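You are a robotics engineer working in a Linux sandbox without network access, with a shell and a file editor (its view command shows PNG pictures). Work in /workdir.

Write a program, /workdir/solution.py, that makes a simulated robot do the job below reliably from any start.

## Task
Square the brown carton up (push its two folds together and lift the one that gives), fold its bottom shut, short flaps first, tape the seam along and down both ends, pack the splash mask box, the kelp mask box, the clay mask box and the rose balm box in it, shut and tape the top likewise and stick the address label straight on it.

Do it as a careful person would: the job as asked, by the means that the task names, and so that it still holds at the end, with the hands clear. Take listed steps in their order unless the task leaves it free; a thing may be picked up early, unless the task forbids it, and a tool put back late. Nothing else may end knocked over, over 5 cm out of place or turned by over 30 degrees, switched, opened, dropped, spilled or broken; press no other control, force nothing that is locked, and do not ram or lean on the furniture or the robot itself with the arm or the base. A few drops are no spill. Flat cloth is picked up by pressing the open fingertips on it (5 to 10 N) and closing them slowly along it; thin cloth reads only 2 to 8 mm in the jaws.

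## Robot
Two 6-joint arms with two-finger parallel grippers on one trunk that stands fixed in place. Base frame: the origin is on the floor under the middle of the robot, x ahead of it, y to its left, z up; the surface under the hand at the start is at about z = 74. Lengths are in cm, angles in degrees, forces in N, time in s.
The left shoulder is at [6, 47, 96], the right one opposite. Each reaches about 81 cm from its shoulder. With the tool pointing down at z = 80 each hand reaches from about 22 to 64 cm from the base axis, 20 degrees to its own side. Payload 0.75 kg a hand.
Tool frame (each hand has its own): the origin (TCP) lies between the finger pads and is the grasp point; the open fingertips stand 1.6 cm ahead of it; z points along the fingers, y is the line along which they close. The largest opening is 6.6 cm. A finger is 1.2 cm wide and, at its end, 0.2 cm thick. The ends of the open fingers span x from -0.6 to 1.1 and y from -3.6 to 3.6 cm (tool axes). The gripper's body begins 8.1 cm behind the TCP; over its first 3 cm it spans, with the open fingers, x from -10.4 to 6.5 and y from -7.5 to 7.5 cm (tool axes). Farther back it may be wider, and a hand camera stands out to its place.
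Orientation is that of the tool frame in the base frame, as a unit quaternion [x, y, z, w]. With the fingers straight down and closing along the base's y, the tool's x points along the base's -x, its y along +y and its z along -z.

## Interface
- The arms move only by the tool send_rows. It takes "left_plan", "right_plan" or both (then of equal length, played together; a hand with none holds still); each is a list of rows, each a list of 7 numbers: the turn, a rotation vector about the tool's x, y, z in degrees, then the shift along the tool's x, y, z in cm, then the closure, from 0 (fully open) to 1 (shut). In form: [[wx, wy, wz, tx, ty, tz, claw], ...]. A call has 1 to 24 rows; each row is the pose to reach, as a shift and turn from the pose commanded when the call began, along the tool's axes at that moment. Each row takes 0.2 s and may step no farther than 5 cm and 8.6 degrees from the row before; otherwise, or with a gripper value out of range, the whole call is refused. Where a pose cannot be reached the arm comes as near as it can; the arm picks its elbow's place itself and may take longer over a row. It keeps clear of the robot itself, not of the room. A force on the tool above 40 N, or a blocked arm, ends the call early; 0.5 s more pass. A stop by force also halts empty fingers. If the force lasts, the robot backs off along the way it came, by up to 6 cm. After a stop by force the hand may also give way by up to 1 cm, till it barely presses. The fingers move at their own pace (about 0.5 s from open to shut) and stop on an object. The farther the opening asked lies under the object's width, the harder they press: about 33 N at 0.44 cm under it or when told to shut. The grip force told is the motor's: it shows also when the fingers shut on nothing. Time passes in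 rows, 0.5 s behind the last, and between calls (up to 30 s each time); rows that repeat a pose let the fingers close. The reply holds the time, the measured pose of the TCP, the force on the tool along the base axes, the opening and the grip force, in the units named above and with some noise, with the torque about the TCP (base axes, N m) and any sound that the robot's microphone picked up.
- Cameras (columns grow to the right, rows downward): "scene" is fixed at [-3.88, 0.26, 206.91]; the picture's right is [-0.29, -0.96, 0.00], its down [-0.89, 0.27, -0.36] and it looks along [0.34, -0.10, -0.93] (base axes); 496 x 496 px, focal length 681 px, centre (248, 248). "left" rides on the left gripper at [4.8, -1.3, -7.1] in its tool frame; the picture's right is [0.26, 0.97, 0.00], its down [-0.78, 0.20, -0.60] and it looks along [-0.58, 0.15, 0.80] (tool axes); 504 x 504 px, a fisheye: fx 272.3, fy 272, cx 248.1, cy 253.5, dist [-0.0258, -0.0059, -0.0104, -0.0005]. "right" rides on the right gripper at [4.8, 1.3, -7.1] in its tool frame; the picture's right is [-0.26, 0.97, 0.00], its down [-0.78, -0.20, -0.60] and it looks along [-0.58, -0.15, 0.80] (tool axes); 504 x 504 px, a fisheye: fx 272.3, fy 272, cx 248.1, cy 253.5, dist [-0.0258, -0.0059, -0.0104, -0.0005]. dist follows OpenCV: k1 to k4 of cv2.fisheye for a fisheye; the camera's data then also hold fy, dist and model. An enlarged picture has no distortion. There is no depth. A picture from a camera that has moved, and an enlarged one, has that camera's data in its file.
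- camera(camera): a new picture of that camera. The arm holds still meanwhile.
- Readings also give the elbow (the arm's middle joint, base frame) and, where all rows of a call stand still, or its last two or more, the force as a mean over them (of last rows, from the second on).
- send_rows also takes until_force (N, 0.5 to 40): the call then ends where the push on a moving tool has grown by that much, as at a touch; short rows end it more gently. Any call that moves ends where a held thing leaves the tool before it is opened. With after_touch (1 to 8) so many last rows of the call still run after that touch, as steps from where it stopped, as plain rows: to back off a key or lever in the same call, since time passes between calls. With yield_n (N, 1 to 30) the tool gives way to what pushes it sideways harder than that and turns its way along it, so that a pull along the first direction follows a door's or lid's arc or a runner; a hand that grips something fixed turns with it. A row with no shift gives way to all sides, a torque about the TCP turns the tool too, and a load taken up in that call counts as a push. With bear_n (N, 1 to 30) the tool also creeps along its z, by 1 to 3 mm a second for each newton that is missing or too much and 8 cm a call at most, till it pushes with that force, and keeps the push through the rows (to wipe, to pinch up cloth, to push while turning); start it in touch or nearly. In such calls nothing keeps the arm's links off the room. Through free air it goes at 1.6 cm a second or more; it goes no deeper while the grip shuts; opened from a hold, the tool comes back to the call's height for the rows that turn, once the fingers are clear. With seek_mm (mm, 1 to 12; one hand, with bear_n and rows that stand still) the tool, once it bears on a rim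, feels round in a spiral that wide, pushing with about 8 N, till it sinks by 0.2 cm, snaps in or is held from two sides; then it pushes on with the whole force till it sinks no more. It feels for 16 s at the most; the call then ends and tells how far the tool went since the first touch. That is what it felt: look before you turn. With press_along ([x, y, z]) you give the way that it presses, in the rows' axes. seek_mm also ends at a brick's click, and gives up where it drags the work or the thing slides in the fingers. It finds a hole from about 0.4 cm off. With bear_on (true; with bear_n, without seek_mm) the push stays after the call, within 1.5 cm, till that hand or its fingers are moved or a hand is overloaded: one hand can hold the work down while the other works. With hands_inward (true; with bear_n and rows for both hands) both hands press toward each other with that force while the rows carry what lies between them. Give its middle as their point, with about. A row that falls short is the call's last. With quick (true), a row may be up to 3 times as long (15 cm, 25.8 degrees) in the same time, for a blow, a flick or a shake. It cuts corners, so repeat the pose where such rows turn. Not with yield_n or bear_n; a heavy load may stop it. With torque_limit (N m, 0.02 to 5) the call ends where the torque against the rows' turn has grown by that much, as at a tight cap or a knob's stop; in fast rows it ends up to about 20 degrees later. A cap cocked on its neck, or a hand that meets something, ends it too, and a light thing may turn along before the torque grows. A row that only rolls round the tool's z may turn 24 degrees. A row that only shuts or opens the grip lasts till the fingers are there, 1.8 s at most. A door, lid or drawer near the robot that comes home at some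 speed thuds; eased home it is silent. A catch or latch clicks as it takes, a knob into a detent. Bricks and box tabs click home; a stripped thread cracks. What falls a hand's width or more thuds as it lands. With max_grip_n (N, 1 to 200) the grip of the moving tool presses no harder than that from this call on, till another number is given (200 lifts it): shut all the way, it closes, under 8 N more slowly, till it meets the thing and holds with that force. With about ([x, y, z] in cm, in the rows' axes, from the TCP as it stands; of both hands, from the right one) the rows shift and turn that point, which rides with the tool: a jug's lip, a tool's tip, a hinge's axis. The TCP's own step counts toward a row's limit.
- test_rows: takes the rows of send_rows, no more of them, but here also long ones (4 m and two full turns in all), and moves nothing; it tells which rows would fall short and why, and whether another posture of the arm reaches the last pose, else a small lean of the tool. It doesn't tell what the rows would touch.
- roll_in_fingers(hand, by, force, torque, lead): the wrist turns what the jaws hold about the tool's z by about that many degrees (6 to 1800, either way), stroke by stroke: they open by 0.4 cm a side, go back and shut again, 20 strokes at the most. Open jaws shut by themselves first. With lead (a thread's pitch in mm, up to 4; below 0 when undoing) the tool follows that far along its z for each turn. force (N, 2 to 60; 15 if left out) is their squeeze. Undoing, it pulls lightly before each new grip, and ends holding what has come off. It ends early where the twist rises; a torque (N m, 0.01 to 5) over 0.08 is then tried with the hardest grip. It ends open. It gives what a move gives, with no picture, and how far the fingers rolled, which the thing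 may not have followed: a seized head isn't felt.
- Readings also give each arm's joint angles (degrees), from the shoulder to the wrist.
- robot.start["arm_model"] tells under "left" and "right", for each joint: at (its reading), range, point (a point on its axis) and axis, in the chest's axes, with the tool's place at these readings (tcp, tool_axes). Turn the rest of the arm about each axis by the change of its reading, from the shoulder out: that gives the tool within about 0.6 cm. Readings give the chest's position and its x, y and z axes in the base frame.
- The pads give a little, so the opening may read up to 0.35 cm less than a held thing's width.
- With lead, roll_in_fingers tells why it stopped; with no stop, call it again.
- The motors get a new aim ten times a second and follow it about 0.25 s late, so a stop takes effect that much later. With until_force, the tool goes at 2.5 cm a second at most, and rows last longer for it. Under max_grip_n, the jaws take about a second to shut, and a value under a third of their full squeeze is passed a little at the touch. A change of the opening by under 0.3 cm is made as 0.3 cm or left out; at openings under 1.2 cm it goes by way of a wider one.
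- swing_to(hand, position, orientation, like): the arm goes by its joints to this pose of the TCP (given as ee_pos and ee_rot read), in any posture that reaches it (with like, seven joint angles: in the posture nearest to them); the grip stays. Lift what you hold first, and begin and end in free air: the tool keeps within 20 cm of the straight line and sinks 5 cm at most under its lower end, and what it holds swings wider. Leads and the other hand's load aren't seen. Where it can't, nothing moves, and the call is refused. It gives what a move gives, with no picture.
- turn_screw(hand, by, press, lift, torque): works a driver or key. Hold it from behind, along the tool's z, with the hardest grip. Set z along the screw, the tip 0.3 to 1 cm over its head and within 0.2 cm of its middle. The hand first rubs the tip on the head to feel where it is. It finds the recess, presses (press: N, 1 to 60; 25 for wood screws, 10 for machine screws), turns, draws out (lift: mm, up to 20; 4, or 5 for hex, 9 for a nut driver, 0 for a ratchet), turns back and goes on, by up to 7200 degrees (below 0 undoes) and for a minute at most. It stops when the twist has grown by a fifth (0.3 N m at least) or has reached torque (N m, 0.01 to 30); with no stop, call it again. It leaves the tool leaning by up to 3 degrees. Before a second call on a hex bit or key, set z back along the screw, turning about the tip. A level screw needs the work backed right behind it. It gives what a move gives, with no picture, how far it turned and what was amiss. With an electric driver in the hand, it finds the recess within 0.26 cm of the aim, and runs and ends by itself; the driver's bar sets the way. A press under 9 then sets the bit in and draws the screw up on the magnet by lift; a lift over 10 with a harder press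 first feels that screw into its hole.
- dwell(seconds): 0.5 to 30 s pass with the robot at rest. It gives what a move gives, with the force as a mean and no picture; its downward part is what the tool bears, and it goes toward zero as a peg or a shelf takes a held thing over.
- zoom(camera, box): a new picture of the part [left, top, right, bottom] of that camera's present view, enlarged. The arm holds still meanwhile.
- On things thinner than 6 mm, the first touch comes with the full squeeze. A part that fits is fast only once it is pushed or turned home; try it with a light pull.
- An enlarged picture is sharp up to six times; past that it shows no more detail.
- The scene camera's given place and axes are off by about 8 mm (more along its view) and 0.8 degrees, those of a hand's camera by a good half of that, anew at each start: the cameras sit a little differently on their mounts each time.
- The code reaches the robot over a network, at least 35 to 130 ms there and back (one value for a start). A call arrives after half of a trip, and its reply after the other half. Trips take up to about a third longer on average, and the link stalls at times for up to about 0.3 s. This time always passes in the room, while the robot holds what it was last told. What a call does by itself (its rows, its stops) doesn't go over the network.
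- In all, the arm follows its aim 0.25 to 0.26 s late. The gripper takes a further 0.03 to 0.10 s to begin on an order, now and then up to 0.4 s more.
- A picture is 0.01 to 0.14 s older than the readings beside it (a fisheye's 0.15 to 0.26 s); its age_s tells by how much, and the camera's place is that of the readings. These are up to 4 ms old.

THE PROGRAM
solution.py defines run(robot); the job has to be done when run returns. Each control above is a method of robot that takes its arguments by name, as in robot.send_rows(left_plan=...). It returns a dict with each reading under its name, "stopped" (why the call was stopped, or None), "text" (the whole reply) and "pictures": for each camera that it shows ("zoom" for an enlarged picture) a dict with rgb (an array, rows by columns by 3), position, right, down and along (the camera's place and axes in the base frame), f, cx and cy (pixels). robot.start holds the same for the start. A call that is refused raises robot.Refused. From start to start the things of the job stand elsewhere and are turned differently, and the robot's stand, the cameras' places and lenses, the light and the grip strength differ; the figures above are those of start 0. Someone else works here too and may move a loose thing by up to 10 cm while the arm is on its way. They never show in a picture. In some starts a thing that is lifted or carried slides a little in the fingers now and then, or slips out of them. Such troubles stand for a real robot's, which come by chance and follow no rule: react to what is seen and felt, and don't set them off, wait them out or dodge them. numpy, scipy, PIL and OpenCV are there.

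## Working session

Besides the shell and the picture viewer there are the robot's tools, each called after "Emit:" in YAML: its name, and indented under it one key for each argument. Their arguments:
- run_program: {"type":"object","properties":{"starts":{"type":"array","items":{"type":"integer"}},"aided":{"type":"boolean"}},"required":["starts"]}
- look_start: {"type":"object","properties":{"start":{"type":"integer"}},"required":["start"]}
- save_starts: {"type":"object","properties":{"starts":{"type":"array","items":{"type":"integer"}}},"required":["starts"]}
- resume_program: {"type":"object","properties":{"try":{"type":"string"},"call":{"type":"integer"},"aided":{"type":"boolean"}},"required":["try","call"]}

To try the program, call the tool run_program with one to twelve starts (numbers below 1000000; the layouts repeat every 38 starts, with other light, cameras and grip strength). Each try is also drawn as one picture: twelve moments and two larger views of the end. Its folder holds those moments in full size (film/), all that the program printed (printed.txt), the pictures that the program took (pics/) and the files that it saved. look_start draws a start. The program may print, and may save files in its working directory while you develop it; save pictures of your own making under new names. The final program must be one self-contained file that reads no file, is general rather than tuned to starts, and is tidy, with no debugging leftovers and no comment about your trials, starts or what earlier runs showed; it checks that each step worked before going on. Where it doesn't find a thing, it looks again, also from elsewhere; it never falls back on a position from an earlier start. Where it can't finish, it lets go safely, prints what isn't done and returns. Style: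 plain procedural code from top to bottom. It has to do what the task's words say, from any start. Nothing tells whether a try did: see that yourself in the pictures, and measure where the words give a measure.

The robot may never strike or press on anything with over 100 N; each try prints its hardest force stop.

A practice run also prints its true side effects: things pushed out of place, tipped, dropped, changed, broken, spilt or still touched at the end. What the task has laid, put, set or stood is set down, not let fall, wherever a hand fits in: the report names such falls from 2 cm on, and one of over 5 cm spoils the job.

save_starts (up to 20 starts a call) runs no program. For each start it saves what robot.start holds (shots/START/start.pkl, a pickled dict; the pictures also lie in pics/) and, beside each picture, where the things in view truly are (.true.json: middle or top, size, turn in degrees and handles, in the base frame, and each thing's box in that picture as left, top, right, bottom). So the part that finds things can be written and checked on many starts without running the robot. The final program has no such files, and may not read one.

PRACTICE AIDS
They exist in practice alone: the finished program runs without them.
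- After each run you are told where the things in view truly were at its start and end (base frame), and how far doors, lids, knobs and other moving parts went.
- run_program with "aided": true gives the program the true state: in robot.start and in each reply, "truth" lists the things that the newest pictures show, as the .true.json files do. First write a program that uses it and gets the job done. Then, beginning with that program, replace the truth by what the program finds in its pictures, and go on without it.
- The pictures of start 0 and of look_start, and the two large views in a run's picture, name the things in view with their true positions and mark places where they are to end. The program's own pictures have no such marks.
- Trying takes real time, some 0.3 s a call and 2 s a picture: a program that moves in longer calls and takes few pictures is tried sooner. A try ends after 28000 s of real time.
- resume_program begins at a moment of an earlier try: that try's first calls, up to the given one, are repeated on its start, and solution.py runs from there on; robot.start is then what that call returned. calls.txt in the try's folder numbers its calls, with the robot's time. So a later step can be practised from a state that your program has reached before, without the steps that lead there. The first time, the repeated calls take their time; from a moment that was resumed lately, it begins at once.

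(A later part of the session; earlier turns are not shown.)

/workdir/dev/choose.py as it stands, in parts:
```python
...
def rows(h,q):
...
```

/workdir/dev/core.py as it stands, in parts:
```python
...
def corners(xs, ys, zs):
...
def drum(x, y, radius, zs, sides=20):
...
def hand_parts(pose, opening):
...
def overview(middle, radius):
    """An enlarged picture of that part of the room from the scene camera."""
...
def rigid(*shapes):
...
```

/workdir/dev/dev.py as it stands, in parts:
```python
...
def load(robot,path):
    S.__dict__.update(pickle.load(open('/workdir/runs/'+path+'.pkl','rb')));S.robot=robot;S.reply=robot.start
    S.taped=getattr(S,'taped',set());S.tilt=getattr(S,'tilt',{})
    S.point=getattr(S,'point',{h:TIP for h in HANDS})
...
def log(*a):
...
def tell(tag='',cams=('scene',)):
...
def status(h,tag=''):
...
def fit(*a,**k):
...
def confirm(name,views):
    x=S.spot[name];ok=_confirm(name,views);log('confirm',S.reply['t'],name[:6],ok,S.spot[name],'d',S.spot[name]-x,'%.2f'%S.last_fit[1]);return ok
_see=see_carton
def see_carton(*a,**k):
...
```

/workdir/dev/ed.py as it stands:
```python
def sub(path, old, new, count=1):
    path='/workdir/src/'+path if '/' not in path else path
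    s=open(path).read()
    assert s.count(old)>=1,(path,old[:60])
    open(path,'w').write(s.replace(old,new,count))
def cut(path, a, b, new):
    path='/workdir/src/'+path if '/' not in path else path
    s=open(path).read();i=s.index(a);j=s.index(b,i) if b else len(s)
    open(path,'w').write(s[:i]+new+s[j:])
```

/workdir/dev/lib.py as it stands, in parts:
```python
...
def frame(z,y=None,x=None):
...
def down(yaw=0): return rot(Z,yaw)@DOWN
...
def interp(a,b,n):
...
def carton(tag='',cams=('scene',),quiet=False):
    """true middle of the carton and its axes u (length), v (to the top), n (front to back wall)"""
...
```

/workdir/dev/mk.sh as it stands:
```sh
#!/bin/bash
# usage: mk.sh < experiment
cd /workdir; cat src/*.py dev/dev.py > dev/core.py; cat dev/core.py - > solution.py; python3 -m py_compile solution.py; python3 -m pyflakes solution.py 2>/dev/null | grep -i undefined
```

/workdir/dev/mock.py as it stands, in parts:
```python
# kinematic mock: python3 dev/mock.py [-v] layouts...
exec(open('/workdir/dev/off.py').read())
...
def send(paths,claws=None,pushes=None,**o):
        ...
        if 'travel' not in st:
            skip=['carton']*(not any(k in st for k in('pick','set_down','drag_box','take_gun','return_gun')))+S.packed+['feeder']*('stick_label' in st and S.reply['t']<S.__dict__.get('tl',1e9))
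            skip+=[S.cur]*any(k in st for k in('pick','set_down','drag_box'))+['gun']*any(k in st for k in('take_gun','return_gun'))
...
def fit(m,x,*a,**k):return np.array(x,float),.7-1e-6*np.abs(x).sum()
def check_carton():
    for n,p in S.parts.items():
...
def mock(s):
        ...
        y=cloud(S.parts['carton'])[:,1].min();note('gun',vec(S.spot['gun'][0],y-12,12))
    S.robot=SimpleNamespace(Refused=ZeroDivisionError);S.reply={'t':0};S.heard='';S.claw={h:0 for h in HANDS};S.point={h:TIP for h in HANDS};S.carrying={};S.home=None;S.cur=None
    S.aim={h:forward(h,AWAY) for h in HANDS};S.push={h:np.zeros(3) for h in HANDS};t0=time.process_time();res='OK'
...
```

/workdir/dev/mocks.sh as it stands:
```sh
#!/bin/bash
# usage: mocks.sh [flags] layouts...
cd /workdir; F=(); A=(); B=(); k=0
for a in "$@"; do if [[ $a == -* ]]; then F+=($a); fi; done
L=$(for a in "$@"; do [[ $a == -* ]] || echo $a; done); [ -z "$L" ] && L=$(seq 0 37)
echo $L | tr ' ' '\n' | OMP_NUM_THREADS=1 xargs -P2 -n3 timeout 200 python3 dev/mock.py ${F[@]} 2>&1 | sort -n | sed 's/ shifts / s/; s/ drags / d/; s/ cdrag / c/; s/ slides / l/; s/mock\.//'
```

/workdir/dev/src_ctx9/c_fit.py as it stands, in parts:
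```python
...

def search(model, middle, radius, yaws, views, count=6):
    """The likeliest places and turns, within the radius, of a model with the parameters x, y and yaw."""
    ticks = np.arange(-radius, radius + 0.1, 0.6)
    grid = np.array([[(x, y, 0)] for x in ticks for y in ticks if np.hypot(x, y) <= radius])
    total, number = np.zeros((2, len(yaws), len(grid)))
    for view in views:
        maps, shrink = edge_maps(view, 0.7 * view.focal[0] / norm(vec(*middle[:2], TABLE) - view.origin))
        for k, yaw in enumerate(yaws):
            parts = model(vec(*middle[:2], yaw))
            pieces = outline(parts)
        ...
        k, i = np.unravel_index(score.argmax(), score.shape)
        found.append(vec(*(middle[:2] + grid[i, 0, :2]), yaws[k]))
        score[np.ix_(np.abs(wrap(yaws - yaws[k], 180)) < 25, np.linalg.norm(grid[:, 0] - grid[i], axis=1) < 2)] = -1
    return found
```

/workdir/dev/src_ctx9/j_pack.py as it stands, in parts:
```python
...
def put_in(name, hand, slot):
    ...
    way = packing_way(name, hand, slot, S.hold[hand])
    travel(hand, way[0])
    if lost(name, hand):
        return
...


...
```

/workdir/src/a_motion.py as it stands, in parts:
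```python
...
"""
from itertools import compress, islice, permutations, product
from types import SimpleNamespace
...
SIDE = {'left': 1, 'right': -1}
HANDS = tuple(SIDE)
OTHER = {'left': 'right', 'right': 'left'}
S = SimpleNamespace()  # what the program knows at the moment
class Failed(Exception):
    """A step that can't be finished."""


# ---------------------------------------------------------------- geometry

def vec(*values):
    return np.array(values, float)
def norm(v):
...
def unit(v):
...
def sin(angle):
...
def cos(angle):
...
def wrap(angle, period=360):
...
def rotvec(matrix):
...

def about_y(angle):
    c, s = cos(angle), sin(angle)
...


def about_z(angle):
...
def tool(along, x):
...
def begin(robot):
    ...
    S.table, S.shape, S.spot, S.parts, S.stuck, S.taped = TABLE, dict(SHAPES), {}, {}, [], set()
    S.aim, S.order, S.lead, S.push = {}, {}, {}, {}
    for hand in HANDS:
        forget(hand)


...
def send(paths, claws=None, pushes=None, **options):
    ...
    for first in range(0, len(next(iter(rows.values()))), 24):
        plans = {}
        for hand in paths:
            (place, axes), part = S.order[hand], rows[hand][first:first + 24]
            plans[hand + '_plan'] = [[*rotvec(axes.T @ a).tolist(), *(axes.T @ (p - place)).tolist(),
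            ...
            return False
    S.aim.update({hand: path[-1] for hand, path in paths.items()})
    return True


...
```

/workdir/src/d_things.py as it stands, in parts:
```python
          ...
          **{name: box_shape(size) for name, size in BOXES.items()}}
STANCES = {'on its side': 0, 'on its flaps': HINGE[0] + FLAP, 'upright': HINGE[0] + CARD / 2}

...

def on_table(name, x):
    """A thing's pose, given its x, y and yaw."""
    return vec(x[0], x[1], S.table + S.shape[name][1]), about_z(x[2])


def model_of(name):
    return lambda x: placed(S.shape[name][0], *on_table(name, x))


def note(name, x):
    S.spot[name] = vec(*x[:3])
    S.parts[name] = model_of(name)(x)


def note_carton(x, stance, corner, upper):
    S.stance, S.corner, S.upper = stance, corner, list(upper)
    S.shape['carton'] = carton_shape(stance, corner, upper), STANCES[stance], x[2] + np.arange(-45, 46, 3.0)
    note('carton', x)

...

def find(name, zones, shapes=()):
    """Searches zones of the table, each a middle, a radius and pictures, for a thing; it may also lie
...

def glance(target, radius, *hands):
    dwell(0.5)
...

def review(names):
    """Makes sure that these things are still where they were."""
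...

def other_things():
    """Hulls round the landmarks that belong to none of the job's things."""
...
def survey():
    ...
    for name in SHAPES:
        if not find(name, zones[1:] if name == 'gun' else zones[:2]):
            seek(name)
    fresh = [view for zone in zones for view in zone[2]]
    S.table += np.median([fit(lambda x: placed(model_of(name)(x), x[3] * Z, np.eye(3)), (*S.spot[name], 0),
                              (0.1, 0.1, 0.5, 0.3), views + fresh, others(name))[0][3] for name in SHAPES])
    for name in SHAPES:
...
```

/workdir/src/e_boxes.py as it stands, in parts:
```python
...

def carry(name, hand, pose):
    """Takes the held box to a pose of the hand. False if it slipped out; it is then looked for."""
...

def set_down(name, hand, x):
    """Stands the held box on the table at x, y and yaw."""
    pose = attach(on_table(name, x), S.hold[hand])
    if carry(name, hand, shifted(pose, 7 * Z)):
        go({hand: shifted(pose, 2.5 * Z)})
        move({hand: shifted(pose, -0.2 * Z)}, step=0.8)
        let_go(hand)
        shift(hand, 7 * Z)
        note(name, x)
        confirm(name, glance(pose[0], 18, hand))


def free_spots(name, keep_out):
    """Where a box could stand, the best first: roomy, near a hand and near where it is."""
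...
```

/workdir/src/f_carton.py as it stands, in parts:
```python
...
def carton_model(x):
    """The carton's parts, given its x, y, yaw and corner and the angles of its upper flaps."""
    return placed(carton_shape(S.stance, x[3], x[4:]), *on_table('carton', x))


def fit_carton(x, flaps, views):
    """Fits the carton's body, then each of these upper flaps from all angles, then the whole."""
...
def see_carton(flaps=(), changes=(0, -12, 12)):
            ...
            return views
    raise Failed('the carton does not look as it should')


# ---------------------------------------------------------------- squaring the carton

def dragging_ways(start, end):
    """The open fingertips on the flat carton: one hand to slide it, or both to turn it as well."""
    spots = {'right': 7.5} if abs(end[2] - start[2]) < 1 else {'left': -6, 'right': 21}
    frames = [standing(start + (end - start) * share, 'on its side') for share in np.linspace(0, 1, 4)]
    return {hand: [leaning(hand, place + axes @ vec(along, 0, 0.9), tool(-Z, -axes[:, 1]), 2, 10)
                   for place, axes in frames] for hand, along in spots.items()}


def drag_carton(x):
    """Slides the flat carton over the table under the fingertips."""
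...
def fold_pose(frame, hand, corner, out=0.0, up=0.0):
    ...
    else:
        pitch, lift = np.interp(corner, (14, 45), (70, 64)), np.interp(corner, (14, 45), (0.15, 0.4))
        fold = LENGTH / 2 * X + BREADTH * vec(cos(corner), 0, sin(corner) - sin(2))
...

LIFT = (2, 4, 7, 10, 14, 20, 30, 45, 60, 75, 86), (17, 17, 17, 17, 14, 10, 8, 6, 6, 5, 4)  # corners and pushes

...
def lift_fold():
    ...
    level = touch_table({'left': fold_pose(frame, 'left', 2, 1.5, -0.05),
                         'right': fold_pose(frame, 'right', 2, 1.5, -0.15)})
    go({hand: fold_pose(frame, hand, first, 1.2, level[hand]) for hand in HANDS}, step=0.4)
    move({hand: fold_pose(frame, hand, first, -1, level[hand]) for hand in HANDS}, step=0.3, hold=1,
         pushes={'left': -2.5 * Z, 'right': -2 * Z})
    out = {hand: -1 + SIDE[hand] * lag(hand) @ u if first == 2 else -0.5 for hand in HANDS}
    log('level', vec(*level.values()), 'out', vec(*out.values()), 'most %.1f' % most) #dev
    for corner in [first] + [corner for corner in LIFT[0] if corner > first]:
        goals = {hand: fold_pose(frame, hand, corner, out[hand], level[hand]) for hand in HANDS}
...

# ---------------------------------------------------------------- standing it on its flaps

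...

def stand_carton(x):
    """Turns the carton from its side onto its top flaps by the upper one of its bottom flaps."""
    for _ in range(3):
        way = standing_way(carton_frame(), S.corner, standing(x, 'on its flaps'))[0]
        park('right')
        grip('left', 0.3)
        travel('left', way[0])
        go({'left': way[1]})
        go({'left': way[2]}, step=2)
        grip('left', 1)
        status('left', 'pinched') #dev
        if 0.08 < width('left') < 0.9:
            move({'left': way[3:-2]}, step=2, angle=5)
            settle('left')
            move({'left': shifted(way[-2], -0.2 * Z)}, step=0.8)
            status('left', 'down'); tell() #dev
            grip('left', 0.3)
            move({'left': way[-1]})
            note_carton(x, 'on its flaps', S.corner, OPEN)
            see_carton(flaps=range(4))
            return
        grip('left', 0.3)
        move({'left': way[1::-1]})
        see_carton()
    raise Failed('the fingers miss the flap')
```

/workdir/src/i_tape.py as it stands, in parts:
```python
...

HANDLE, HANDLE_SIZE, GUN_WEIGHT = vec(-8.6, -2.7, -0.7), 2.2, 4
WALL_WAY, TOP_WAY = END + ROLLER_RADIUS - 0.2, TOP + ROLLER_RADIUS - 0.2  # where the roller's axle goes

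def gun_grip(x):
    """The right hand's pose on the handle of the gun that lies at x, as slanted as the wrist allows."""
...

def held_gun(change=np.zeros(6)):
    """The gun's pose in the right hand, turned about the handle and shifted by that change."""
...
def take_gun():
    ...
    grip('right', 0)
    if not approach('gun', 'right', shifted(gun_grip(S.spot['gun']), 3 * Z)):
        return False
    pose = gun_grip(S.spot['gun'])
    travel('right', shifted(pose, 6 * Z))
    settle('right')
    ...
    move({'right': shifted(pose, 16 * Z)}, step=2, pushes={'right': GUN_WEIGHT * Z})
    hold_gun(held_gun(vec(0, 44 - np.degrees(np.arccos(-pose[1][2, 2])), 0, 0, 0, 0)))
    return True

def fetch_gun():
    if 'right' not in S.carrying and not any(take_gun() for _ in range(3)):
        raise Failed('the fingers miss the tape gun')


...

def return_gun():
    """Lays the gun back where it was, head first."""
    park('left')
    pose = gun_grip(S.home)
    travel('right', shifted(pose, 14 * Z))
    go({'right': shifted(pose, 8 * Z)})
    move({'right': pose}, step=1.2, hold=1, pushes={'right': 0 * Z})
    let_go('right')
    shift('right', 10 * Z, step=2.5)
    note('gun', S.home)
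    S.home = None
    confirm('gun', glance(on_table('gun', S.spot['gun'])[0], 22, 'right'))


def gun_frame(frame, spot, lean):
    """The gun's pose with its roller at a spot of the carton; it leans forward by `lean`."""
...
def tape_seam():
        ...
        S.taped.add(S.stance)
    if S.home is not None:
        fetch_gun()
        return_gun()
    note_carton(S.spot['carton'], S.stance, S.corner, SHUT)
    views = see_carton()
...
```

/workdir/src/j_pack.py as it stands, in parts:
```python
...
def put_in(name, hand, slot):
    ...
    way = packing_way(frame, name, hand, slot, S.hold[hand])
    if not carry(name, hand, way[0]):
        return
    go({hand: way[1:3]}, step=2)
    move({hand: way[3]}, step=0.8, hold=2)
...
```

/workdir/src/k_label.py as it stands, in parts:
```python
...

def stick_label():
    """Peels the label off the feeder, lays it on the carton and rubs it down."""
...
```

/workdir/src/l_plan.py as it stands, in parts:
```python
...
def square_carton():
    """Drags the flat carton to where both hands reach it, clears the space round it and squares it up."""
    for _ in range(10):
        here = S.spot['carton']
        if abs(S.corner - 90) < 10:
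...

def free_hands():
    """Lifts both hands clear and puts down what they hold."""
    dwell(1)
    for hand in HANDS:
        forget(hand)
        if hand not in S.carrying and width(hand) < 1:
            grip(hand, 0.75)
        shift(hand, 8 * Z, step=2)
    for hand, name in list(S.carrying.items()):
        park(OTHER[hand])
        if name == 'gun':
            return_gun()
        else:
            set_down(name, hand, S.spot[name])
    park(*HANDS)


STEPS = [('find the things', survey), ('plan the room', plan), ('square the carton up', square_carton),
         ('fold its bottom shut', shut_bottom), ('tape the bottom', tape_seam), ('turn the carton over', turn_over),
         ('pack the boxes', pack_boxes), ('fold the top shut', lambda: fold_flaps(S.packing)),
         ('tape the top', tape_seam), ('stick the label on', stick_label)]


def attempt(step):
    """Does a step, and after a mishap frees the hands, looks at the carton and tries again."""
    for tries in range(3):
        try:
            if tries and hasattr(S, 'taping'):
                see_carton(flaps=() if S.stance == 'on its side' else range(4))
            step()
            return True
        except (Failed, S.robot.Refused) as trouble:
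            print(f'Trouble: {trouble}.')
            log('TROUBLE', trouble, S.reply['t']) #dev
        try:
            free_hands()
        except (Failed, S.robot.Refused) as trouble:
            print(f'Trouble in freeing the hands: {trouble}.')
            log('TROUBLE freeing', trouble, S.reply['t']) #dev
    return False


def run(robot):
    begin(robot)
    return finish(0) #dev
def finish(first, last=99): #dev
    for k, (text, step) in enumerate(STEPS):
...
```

```bash
cd /workdir; cp -r src dev/src_ctx12; python3 - <<'E'
exec(open('dev/ed.py').read())
# ---- motion
sub('a_motion.py','from itertools import compress, islice, permutations, product','from itertools import compress, permutations, product')
sub('a_motion.py','''    """A step that can't be finished."""
''','''    """A step that can't be finished."""


class Slipped(Failed):
    """A thing has slipped out of the fingers."""
''')
sub('a_motion.py','''def about_y(angle):''','''def about_x(angle):
    c, s = cos(angle), sin(angle)
    return np.array([[1, 0, 0], [0, c, -s], [0, s, c]])


def about_y(angle):''')
cut('a_motion.py',"        plans = {}\n        for hand in paths:\n            (place, axes), part","    S.aim.update({hand: path[-1]",'''        plans, batch = {}, {hand: rows[hand][first:first + 24] for hand in paths}
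        for hand in paths:
            place, axes = S.order[hand]
            plans[hand + '_plan'] = [[*rotvec(axes.T @ a).tolist(), *(axes.T @ (p - place)).tolist(),
                                      float(S.claw[hand])] for p, a in batch[hand]]
        take(S.robot.send_rows(**plans, **options))
        S.order.update({hand: batch[hand][-1] for hand in paths})
        stopped = S.reply['stopped'] or any('out of reach' in key for key in S.reply)
        for hand in HANDS if stopped else ():
            forget(hand)
        for hand, name in S.carrying.items():
            if width(hand) < 1 or 'left the tool' in str(stopped):
                raise Slipped(f'the {name} slipped out of the fingers')
        if stopped:
            return False
''')
sub('a_motion.py',"    S.aim, S.order, S.lead, S.push = {}, {}, {}, {}\n","    S.aim, S.order, S.lead, S.push, S.nudge, S.peeled = {}, {}, {}, {}, 0.0, False\n")
# ---- search
sub('c_fit.py','''def search(model, middle, radius, yaws, views, count=6):
    """The likeliest places and turns, within the radius, of a model with the parameters x, y and yaw."""
''','''def search(model, middle, radius, turns, views, count=6):
    """The likeliest places within the radius and turns of a model. Its parameters are x and y and then
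    those of a turn, which begin with the yaw."""
    turns = np.reshape(turns, (len(turns), -1))
''')
sub('c_fit.py','(2, len(yaws), len(grid))','(2, len(turns), len(grid))')
sub('c_fit.py','''        for k, yaw in enumerate(yaws):
            parts = model(vec(*middle[:2], yaw))''','''        for k, own in enumerate(turns):
            parts = model(vec(*middle[:2], *own))''')
cut('c_fit.py',"        found.append(vec(*(middle[:2] + grid[i, 0, :2]), yaws[k]))","    return found",'''        found.append(vec(*(middle[:2] + grid[i, 0, :2]), *turns[k]))
        alike = (np.abs(wrap(turns[:, 0] - turns[k, 0], 180)) < 25) & (turns[:, 1:] == turns[k, 1:]).all(1)
        score[np.ix_(alike, np.linalg.norm(grid[:, 0] - grid[i], axis=1) < 2)] = -1
''')
# ---- things
sub('d_things.py',"STANCES = {",'''# how the things that are carried may lie after a fall
RESTS = {**{name: [box_shape(size) for size in sorted(set(permutations(sizes))) if size[0] >= size[1] and size[2] < 6]
            for name, sizes in BOXES.items()}, 'gun': [(GUN, 2.9, np.arange(-180, 180, 6.0))]}
STANCES = {''')
cut('d_things.py','def on_table(name, x):','def model_of','''def on_table(name, x):
    """A thing's pose, given its x, y and yaw and, if it doesn't lie level on the table, its lift, pitch and roll."""
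    lift, pitch, roll = [*x[3:], 0, 0, 0][:3]
    return vec(x[0], x[1], S.table + S.shape[name][1] + lift), about_z(x[2]) @ about_y(pitch) @ about_x(roll)


def perched(name):
    return len(S.spot[name]) > 3


''')
sub('d_things.py',"    S.spot[name] = vec(*x[:3])\n    S.parts[name] = model_of(name)(x)","    level = (np.abs(x[3:]) < vec(0.6, 7, 7)[:len(x) - 3]).all()\n    S.spot[name] = vec(*x[:3] if level else x)\n    S.parts[name] = model_of(name)(S.spot[name])")
sub('d_things.py',"x[2] + np.arange(-45, 46, 3.0)\n    note('carton', x)","x[2] + np.arange(-45, 46, 3.0)\n    note('carton', x[:3])")
cut('d_things.py','def find(name, zones, shapes=()):','def glance(','''def find(name, zones, shapes, least=FOUND, count=6):
    """Searches zones of the table, each a middle, a radius and pictures, for a thing in one of the shapes."""
    model, around, results = model_of(name), others(name), [(least, None, S.shape[name])]
    views = [view for zone in zones for view in zone[2]]
    for shape, (middle, radius, pictures) in product(shapes, zones):
        S.shape[name] = shape
        for guess in search(model, middle, radius, shape[2], pictures[:3 if count > 6 else 2], count):
            x, support = fit(model, guess, (0.5, 0.5, 4, 0.7, 7, 7)[:len(guess)], views, around, (1, 0.2))
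            points = cloud(model(x))
            inner = points if len(x) == 3 else (points + points.mean(0)) / 2
            if np.mean(gaps(inner, around) < 0.3) < 0.1 and points[:, 2].min() > S.table - 0.8:
                results.append((support, x, shape))
    support, x, S.shape[name] = max(results, key=lambda result: result[0])
    log('find', name, x, '%.2f' % support, 'next', ['%.2f' % r[0] for r in sorted(results[1:], key=lambda r: -r[0]) if x is None or norm(r[1][:2] - x[:2]) > 3][:1], 'cpu %d' % time.process_time()) #dev
    if x is not None:
        note(name, x)
    return x is not None


def fallen(name, tilts, levels):
    """A thing's shapes after a fall: with these pitches and rolls, and its lowest point at these levels."""
    tilts = [(pitch, roll + flip) for pitch, roll in tilts for flip in ((0, 180) if name == 'gun' else (0,))]
    return [(parts, height, [(yaw, level - height - (cloud(parts) @ (about_y(pitch) @ about_x(roll))[2]).min(), pitch, roll)
                             for yaw, level, (pitch, roll) in product(yaws, levels, tilts)])
            for parts, height, yaws in RESTS[name]]


def seek(name):
    """Looks for a thing near where it was, also on top of others or leaning on them; then all over the
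    table from other sides."""
    shapes = fallen(name, [(0, 0)], [0.1]) if name in RESTS else [S.shape[name]]
    if name in S.spot:
        middle = vec(*S.spot[name][:2], S.table)
        zone = look_round(middle, 16, (0, -60, 60))
        if find(name, [zone], shapes, 0.56 if name in RESTS else FOUND):
            return
        tops = {round((cloud([part])[:, 2].max() - S.table) / 1.8) * 1.8
                for part in others(name) if gaps(middle + Z * np.arange(25)[:, None], [part]).min() < 8}
        tilts = [tilt for tilt in product(range(-36, 37, 18), repeat=2) if np.abs(tilt).sum() < 40]
        if name in RESTS and find(name, [(middle, 12, zone[2])], fallen(name, tilts, {0, *tops}), FOUND, 40):
            return
    if not find(name, [look_round(middle, 24, (0, 80, -80)) for middle in ZONES], shapes):
        raise Failed(f'the {name} is not to be seen')


def measure(name, views):
    """Measures a thing anew. False if it isn't in its place."""
    x, support = fit(model_of(name), S.spot[name], (0.7, 0.7, 4, 0.4, 4, 4)[:len(S.spot[name])], views, others(name))
    if support > FOUND:
        note(name, x)
    return support > FOUND


def confirm(name, views):
    """Measures a thing anew. False if it had gone from its place and had to be sought."""
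    if measure(name, views):
        return True
    seek(name)
    if perched(name):
        raise Failed(f'the {name} does not lie flat on the table')
    return False


''')
cut('d_things.py','def review(names):','def other_things','')
sub('d_things.py',"zones[1:] if name == 'gun' else zones[:2]):","zones[1:] if name == 'gun' else zones[:2], [SHAPES[name]]):")
sub('d_things.py','''    S.table += np.median([fit(lambda x: placed(model_of(name)(x), x[3] * Z, np.eye(3)), (*S.spot[name], 0),
                              (0.1, 0.1, 0.5, 0.3), views + fresh, others(name))[0][3] for name in SHAPES])''','''    S.table += np.median([fit(model_of(name), (*S.spot[name][:3], 0), (0.1, 0.1, 0.5, 0.3), views + fresh,
                              others(name))[0][3] for name in SHAPES])''')
# ---- boxes
cut('e_boxes.py','def carry(name, hand, pose):','def free_spots','''def set_down(name, hand, x):
    """Stands the held box on the table at x, y and yaw."""
    pose = attach(on_table(name, x), S.hold[hand])
    travel(hand, shifted(pose, 7 * Z))
    go({hand: shifted(pose, 2.5 * Z)})
    move({hand: shifted(pose, -0.2 * Z)}, step=0.8)
    let_go(hand)
    note(name, x)
    shift(hand, 7 * Z)
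    confirm(name, glance(pose[0], 18, hand))


''')
sub('j_pack.py',"    if not carry(name, hand, way[0]):\n        return\n","    travel(hand, way[0])\n")
# ---- carton
sub('f_carton.py',"*on_table('carton', x))\n\n\ndef fit_carton","*on_table('carton', x[:3]))\n\n\ndef fit_carton")
sub('f_carton.py','''    raise Failed('the carton does not look as it should')
''','''    raise Failed('the carton does not look as it should')


def find_stance(*options):
    """Finds out in which of these stances, each near a spot, the carton has come to rest."""
    views, results = watch(), []
    for spot, stance in options:
        note_carton(spot, stance, 90, OPEN)
        results += [(*fit_carton(np.r_[guess, 90, OPEN], (), views), stance)
                    for guess in search(model_of('carton'), spot, 16, S.shape['carton'][2], views, 3)]
    x, _, stance = max(results, key=lambda result: result[1])
    log('stance', [(r[2], '%.2f' % r[1]) for r in results], x) #dev
    note_carton(x, stance, x[3], OPEN)
''')
sub('f_carton.py',"np.interp(corner, (14, 45), (0.15, 0.4))","np.interp(corner, (14, 45), (0.48, 0.4))")
sub('f_carton.py',"fold_pose(frame, 'right', 2, 1.5, -0.15)})","fold_pose(frame, 'right', 2, 1.5, -0.48)})\n    level['right'] += S.nudge")
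sub('f_carton.py',"(17, 17, 17, 17, 14, 10, 8, 6, 6, 5, 4)","(16, 16, 16, 16, 14, 10, 8, 6, 6, 5, 4)")
sub('f_carton.py',"pushes={'left': -2.5 * Z, 'right': -2 * Z})","pushes={'left': -2.5 * Z})")
cut('f_carton.py',"    for corner in [first] + [corner for corner in LIFT[0] if corner > first]:","# ---------------------------------------------------------------- standing",'''    corners, spans = [first] + [corner for corner in LIFT[0] if corner > first], []
    for corner in corners:
        goals = {hand: fold_pose(frame, hand, corner, out[hand], level[hand]) for hand in HANDS}
        push = min(most, np.interp(corner, *LIFT)) * unit(goals['left'][0] - goals['right'][0])
        moved = move(goals, step=0.5 if corner < 20 else 1, angle=4, hold=3 * (corner == first),
                     pushes={'left': -(push @ u) * u - 5 * Z, 'right': push})
        spans.append((lag('left') - lag('right')) @ u)
        tilts = moved and spans[-1] - spans[0] > (1.1 if corner < 50 else 2.5)
        if tilts or not moved or max(norm(lag(hand)) for hand in HANDS) > 2.5:
            log('lift fails', corner, 'tilts', tilts, vec(*spans), S.nudge); status('left'); status('right'); tell() #dev
            S.nudge = np.clip(S.nudge + (0.14 if tilts else -0.1), -0.3, 0.35)
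            if tilts:
                move({'right': [fold_pose(frame, 'right', back, out['right'], level['right'])
                                for back in corners[len(spans) - 2::-1]]}, step=1)
            move({hand: shifted(pose_of(hand), Z - 3 * SIDE[hand] * u) for hand in HANDS}, step=0.8,
                 pushes={hand: 0 * Z for hand in HANDS})
            shift('left', 8 * Z)
            break
    else:
        log('lifted', vec(*spans)); status('left'); status('right'); tell() #dev
        bend_over(frame, out['right'], level['right'] - S.nudge)
    shift('right', 8 * Z)
    note_carton(S.spot['carton'], 'on its side', 90, OPEN)
    see_carton(changes=(0, -88, -12, 12, -24, -36, -48, -60, -72))


''')
cut('f_carton.py','def stand_carton(x):',None,'''def stand_carton(x):
    """Turns the carton from its side onto its top flaps by the upper one of its bottom flaps."""
    for _ in range(5):
        way, start = standing_way(carton_frame(), S.corner, standing(x, 'on its flaps'))[0], S.spot['carton']
        park('right')
        grip('left', 0.3)
        travel('left', way[0])
        go({'left': way[1]})
        go({'left': way[2]}, step=2)
        grip('left', 1)
        status('left', 'pinched') #dev
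        if not 0.08 < width('left') < 0.9:
            grip('left', 0.3)
            move({'left': way[1::-1]})
            see_carton()
            continue
        held = move({'left': way[3:-2]}, step=2, angle=5)
        if held:
            settle('left')
            held = width('left') > 0.08 and move({'left': shifted(way[-2], -0.2 * Z)}, step=0.8) and width('left') > 0.08
        status('left', 'down'); tell() #dev
        grip('left', 0.3)
        shift('left', (3 if held else 12) * Z - 7 * S.aim['left'][1][:, 2])
        note_carton(x, 'on its flaps', S.corner, OPEN)
        if not held:
            print('Trouble: the carton slipped out of the fingers.')
            find_stance((start, 'on its side'), (x, 'on its flaps'))
        if S.stance == 'on its flaps':
            see_carton(flaps=range(4))
            return
    raise Failed('the carton could not be stood on its flaps')
''')
# ---- gun
cut('i_tape.py','def gun_grip(x):','def held_gun','''def gun_grip(x, around=()):
    """The right hand's pose on the handle of the gun that lies at x, as slanted as the wrist allows."""
    for slant, skew in product(range(30, -1, -3), (0, 3, -3, 6, -6)):
        pose = attach(on_table('gun', x), (HANDLE, about_z(skew) @ about_y(-slant) @ tool(-Z, X)))
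        if leeway('right', [shifted(pose, 16 * Z), pose]) > 0.5 and gap_between(hand_parts(pose, 6.6), around) > 0:
            return pose
    raise Failed('the tape gun is out of reach')


''')
sub('i_tape.py',"shifted(gun_grip(S.spot['gun']), 3 * Z)):","shifted(gun_grip(S.spot['gun'], others('gun')), 3 * Z)):")
sub('i_tape.py',"    pose = gun_grip(S.spot['gun'])\n","    pose = gun_grip(S.spot['gun'], others('gun'))\n")
sub('i_tape.py',"np.arccos(-pose[1][2, 2])","np.arccos(-S.hold['right'][1][2, 2])")
sub('i_tape.py','''def fetch_gun():
    if 'right' not in S.carrying and not any(take_gun() for _ in range(3)):
        raise Failed('the fingers miss the tape gun')
''','''def turn_gun():
    """Turns over a gun that has fallen on its other side: it hangs by the end of its handle and is laid down anew."""
    park('left')
    grip('right', 0)
    place, axes = on_table('gun', S.spot['gun'])
    level = vec(*(place + axes @ HANDLE_END * vec(1, 1, -1))[:3])
    ways = [[leaning('right', place + axes @ HANDLE_END + (up - 2) * Z, tool(-Z, side * axes[:, 0]), 1.5) for up in (0, 8, 33)]
            for side in (1, -1)]
    place, axes = on_table('gun', S.home)
    for way, side in zip(ways, (1, -1)):
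        way += [leaning('right', place + axes @ (HANDLE_END + vec(along, 0, up - 2)), axes @ about_y(-30) @ tool(-Z, -side * X), 1.5)
                for along, up in ((24, 33), (22, 26), (14, 21), (6, 12), (2, 5), (0, 0.5))]
    way = max(ways, key=lambda way: min(leeway('right', way[:3]), leeway('right', way[3:])))
    first = approach('gun', 'right', way[0])
    if first:
        go({'right': first}, step=1.5)
        grip('right', 1)
        if holds('right', HANDLE_SIZE):
            hold_gun(on_table('gun', S.spot['gun']))
            del S.parts['gun']
            move({'right': way[2]}, step=2.5, pushes={'right': GUN_WEIGHT * Z})
            S.load['right'] = [(drum(0, 0, 7, (0, 29)), np.zeros(3), np.eye(3))]
            travel('right', way[3])
            move({'right': way[4:]}, step=2, pushes={'right': 0 * Z})
            S.spot['gun'] = S.home
        let_go('right')
        shift('right', 10 * Z)
        seek('gun')


def fetch_gun():
    for _ in range(4):
        if on_table('gun', S.spot['gun'])[1][2, 2] < 0:
            turn_gun()
        elif take_gun():
            return
    raise Failed('the fingers miss the tape gun')
''')
sub('i_tape.py',"    level = vec(*(place + axes @ HANDLE_END * vec(1, 1, -1))[:3])\n","")
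sub('i_tape.py',"HANDLE, HANDLE_SIZE, GUN_WEIGHT = vec(-8.6, -2.7, -0.7), 2.2, 4","HANDLE, HANDLE_END, HANDLE_SIZE, GUN_WEIGHT = vec(-8.6, -2.7, -0.7), vec(-16.3, -2.7, 0), 2.2, 4")
sub('i_tape.py','''    shift('right', 10 * Z, step=2.5)
    note('gun', S.home)
    S.home = None
    confirm('gun', glance(on_table('gun', S.spot['gun'])[0], 22, 'right'))
''','''    note('gun', S.home)
    shift('right', 10 * Z, step=2.5)
    confirm('gun', glance(on_table('gun', S.home)[0], 22, 'right'))
    if norm(S.spot['gun'][:2] - S.home[:2]) < 3 and abs(wrap(S.spot['gun'][2] - S.home[2])) < 15:
        S.home = None
''')
sub('i_tape.py','''    if S.home is not None:
        fetch_gun()
        return_gun()
''','''        return_gun()
    for _ in range(2):
        if S.home is not None:
            fetch_gun()
            return_gun()
''')
# ---- label
cut('k_label.py','def stick_label():',None,'''def peel_label(skew):
    """Peels the label off the feeder and brings it over the carton. False if it stayed on the feeder."""
    park('right')
    grip('left', 0.6)
    seen = S.spot['feeder']
    travel('left', peeling_way(skew)[0])
    if not confirm('feeder', glance(label_on_feeder()[0], 16, 'left')) or norm(S.spot['feeder'][:2] - seen[:2]) > 2:
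        return False
    way = peeling_way(skew)
    go({'left': way[1]}, step=2)
    go({'left': way[2]}, step=1)
    grip('left', 1)
    move({'left': way[3:]}, step=0.8, angle=5)
    go({'left': laying_way(skew)[0]}, step=2.5)
    return see_label(label_on_feeder(), glance(label_on_feeder()[0], 16)) is None


def lay_label(skew):
    """Lays the held label on the carton and rubs it down."""
    way = laying_way(skew)
    move({'left': way[1:5]}, step=0.7)
    grip('right', 0.55)
    travel('right', pressing_pose(3, 8))
    press_label(3)
    send({'left': [way[5]] * 2}, {'left': 0.78})
    move({'left': way[6]}, step=0.5)
    move({'left': way[7]}, step=1.5)
    park('left')
    rub_label(-5.4)
    press_label(0)
    rub_label(5.4)


def stick_label():
    for _ in range(0 if S.peeled else 4):
        skew = max((0, -10, -20, -30, 10), key=label_room)
        log('skew', skew, '%.1f' % label_room(skew)) #dev
        S.peeled = peel_label(skew)
        if S.peeled:
            lay_label(skew)
            break
    turned = see_label(label_on_carton(), see_carton())
    if turned is None or abs(turned) > 10:
        raise Failed('the label is not straight on the carton')
''')
# ---- plan
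sub('l_plan.py',"    for _ in range(10):\n        here = S.spot['carton']","    for _ in range(14):\n        here = S.spot['carton']")
cut('l_plan.py','def free_hands():','STEPS = ','''def free_hands():
    """Lifts both hands clear and puts down what they still hold."""
    dwell(1)
    for hand, name in list(S.carrying.items()):
        if width(hand) < 1:
            S.spot[name] = attach(pose_of(hand), invert(S.hold[hand]))[0] * vec(1, 1, 0)
            let_go(hand, 0.75)
    for hand in HANDS:
        if hand not in S.carrying and width(hand) < 1:
            grip(hand, 0.75)
        move({hand: shifted(pose_of(hand), 8 * Z)}, step=2, pushes={hand: 0 * Z})
        settle(hand)
    for hand, name in list(S.carrying.items()):
        park(OTHER[hand])
        if name == 'gun':
            return_gun()
        else:
            set_down(name, hand, S.spot[name])
    park(*HANDS)


def recover():
    """After a mishap: frees the hands, looks at the carton, seeks what has fallen and takes a box
    that has fallen onto something down."""
    free_hands()
    if not hasattr(S, 'packings'):
        return
    see_carton(flaps=() if S.stance == 'on its side' else range(4))
    for name in RESTS:
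        if name not in S.parts:
            seek(name)
    for name in [name for name in BOXES if name not in S.packed]:
        measure(name, [overview(on_table(name, S.spot[name])[0], 16)]) if perched(name) else None
        S.packings[name] = packings(standing(S.packing, 'upright'), S.open_carton, name, 2)
        for _ in range(3):
            if perched(name):
                shift_box(name, S.later + S.parts['carton'], packable) or shift_box(name, S.parts['carton'])
        if perched(name):
            raise Failed(f'the {name} has fallen where the fingers cannot take it')


''')
sub('l_plan.py',"        measure(name, [overview(on_table(name, S.spot[name])[0], 16)]) if perched(name) else None\n","")
sub('l_plan.py','''            if perched(name):
                shift_box(name, S.later + S.parts['carton'], packable) or shift_box(name, S.parts['carton'])
''','''            if perched(name) and not shift_box(name, S.later + S.parts['carton'], packable):
                shift_box(name, S.parts['carton'])
''')
cut('l_plan.py','def attempt(step):','def run(robot):','''def attempt(step):
    """Does a step; after a mishap it recovers and tries again."""
    failures = 0
    for tries in range(12):
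        try:
            if tries:
                recover()
            step()
            return True
        except (Failed, S.robot.Refused) as trouble:
            print(f'Trouble: {trouble}.')
            log('TROUBLE', trouble, S.reply['t']); status('left'); status('right') #dev
            failures += not isinstance(trouble, Slipped)
            if failures == 4:
                break
    try:
        free_hands()
    except (Failed, S.robot.Refused) as trouble:
        print(f'Trouble in freeing the hands: {trouble}.')
    return False


''')
s=open('dev/dev.py').read()
s=s.replace("S.taped=getattr(S,'taped',set());S.tilt=getattr(S,'tilt',{})","S.taped=getattr(S,'taped',set());S.nudge=getattr(S,'nudge',0);S.peeled=getattr(S,'peeled',False)")
s=s.replace("'d',S.spot[name]-x,","'d',S.spot[name][:3]-x[:3],")
open('dev/dev.py','w').write(s)
E
dev/mk.sh </dev/null; cat dev/off.py | head -40
```

```text
# offline helpers
import sys,glob,pickle,time
exec(''.join(open(f).read() for f in sorted(glob.glob('/workdir/src/*.py'))))
np.set_printoptions(precision=2,suppress=True,linewidth=170)
def case(run):
    st=pickle.load(open(f'/workdir/runs/{run}/state.pkl','rb'));S.__dict__.update(st);S.table=TABLE;S.parts={};S.spot={}
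    views,t=pickle.load(open(f'/workdir/runs/{run}/views.pkl','rb'))
    return [prepare(v) for v in views],t
def mont(ims,cols,path='/workdir/view/a.png',size=None):
    if size: ims=[cv2.resize(i,(size,int(size*i.shape[0]/i.shape[1])),interpolation=cv2.INTER_AREA) for i in ims]
    h=max(i.shape[0] for i in ims);w=max(i.shape[1] for i in ims);rows=-(-len(ims)//cols)
    out=np.zeros((rows*h,cols*w,3),np.uint8)
    for k,i in enumerate(ims):
        if i.ndim==2: i=np.dstack([i]*3)
        out[k//cols*h:k//cols*h+i.shape[0],k%cols*w:k%cols*w+i.shape[1]]=i
    cv2.imwrite(path,out[...,::-1])
def draw(view,parts,around=(),k=2,crop=True,col=(255,0,255)):
    im=cv2.resize(view.rgb,None,fx=k,fy=k,interpolation=cv2.INTER_CUBIC);P=outline(parts)
    ok=facing(view,P,list(parts)+list(around))&in_sight(view,P[:,0],project(view,P[:,0]))
    a=project(view,P[:,0]-.5*P[:,1])*k-.5;b=project(view,P[:,0]+.5*P[:,1])*k-.5
    for p,q in zip(a[ok],b[ok]): cv2.line(im,tuple((p*8).astype(int)),tuple((q*8).astype(int)),col,1,cv2.LINE_AA,3)
    if crop and ok.any():
        lo=a[ok].min(0);hi=a[ok].max(0);c=(lo+hi)/2;h=(hi-lo).max()/2*1.15+8
        M=np.array([[1,0,h-c[0]],[0,1,h-c[1]]]);im=cv2.warpAffine(im,M.round(),(int(2*h),)*2)
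    return im
RUNS=['068_start%d'%s for s in (9,12,17,19,36,20,29,24)];R70=['070_start%d'%s for s in (24,48,41,72)]
import json
def truth0(s):
    t={}
    for f in glob.glob(f'/workdir/shots/{s%38}/pics/000_*.true.json'): t.update({k['name']:k for k in json.load(open(f))['things']})
    return t
def state(path):
    S.__dict__.update(pickle.load(open(f'/workdir/runs/{path}.pkl','rb')));S.hold=getattr(S,'hold',{});S.packed=getattr(S,'packed',[])
def layout(s):
    L,S.near=pickle.load(open('/workdir/dev/layouts.pkl','rb'))[s];S.table=TABLE;S.shape=dict(SHAPES);S.spot={};S.parts={};S.packed=[];S.hold={};S.stuck=[];S.load={h:[] for h in HANDS}
    S.reply={'left_width':6.6,'right_width':6.6}
    for n,x in L.items(): note(n,x)
    note_carton(L['carton'],'on its side',2,OPEN)
    points = cloud(others());S.span = points[:, 1].min(), points[:, 1].max() + 4
```

```bash
cd /workdir; python3 - <<'E'
exec(open('dev/ed.py').read())
sub('i_tape.py','''            hold_gun(on_table('gun', S.spot['gun']))
            del S.parts['gun']
            move({'right': way[2]}, step=2.5, pushes={'right': GUN_WEIGHT * Z})
            S.load['right'] = [(drum(0, 0, 7, (0, 29)), np.zeros(3), np.eye(3))]
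''','''            S.hold['right'], S.carrying['right'] = (np.zeros(3), np.eye(3)), 'gun'
            S.load['right'] = rigid(drum(0, 0, 7, (0, 29)))
            del S.parts['gun']
            move({'right': way[2]}, step=2.5, pushes={'right': GUN_WEIGHT * Z})
''')
s=open('dev/mock.py').read()
s=s.replace("S.home=None;S.cur=None","S.home=None;S.cur=None;S.taped=set();S.nudge=0;S.peeled=False")
s=s.replace("def check_carton():","def see_label(frame,views):return None if frame[0][2]<84 else 0\ndef check_carton():")
s=s.replace("'stick_label' in st and","'peel_label' in st and")
open('dev/mock.py','w').write(s)
E
dev/mk.sh </dev/null; dev/mocks.sh | cut -c1-230
```

```text
0 OK s3 d0 c1 l3 cpu 16 
1 OK s2 d0 c1 l3 cpu 13 
2 OK s3 d0 c0 l3 cpu 16 
3 OK s3 d0 c0 l3 cpu 16 platform l stick_label.peel_label -0.0; platform l peel_label.grip -0.0
4 OK s3 d1 c1 l3 cpu 16 
5 OK s5 d0 c1 l3 cpu 25 
6 OK s4 d0 c1 l3 cpu 31 reach l square_carton.lift_fold 0.3
7 FAIL pack the boxes: the kelp mask box could not be packed @pack_boxes.pack s1 d0 c0 l2 cpu 9 
8 OK s4 d0 c1 l3 cpu 16 
9 OK s4 d0 c1 l3 cpu 17 
10 OK s4 d1 c1 l3 cpu 17 
11 OK s3 d0 c0 l3 cpu 14 platform l stick_label.peel_label -0.2
12 OK s4 d0 c1 l3 cpu 15 
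13 OK s2 d0 c1 l3 cpu 13 
14 OK s3 d1 c1 l3 cpu 14 
15 OK s2 d0 c2 l3 cpu 20 
16 OK s4 d0 c0 l3 cpu 17 
17 OK s2 d0 c0 l3 cpu 13 
18 OK s4 d0 c0 l3 cpu 17 
19 OK s3 d1 c2 l3 cpu 22 platform l stick_label.peel_label -0.3; platform l peel_label.grip -0.3
20 OK s3 d0 c1 l3 cpu 18 hit l carton pack.pick -0.0
21 OK s8 d0 c1 l3 cpu 28 
22 OK s4 d0 c1 l3 cpu 18 
23 OK s3 d0 c1 l3 cpu 16 
24 OK s1 d0 c0 l3 cpu 12 
25 OK s4 d1 c1 l3 cpu 18 
26 OK s4 d1 c0 l3 cpu 18 
27 OK s3 d1 c0 l3 cpu 16 
28 OK s4 d0 c0 l3 cpu 21 reach l square_carton.lift_fold 0.2
29 OK s4 d0 c1 l3 cpu 35 
30 OK s4 d0 c1 l3 cpu 19 
31 OK s3 d0 c1 l3 cpu 18 
32 OK s2 d0 c0 l3 cpu 18 
33 OK s2 d0 c1 l3 cpu 16 
34 OK s4 d0 c1 l3 cpu 28 platform l stick_label.peel_label -0.4
35 OK s4 d0 c0 l3 cpu 18 reach l square_carton.lift_fold 0.2; hit l carton pack.pick -0.1
36 OK s4 d0 c1 l3 cpu 17 
37 OK s4 d0 c1 l3 cpu 15 
```

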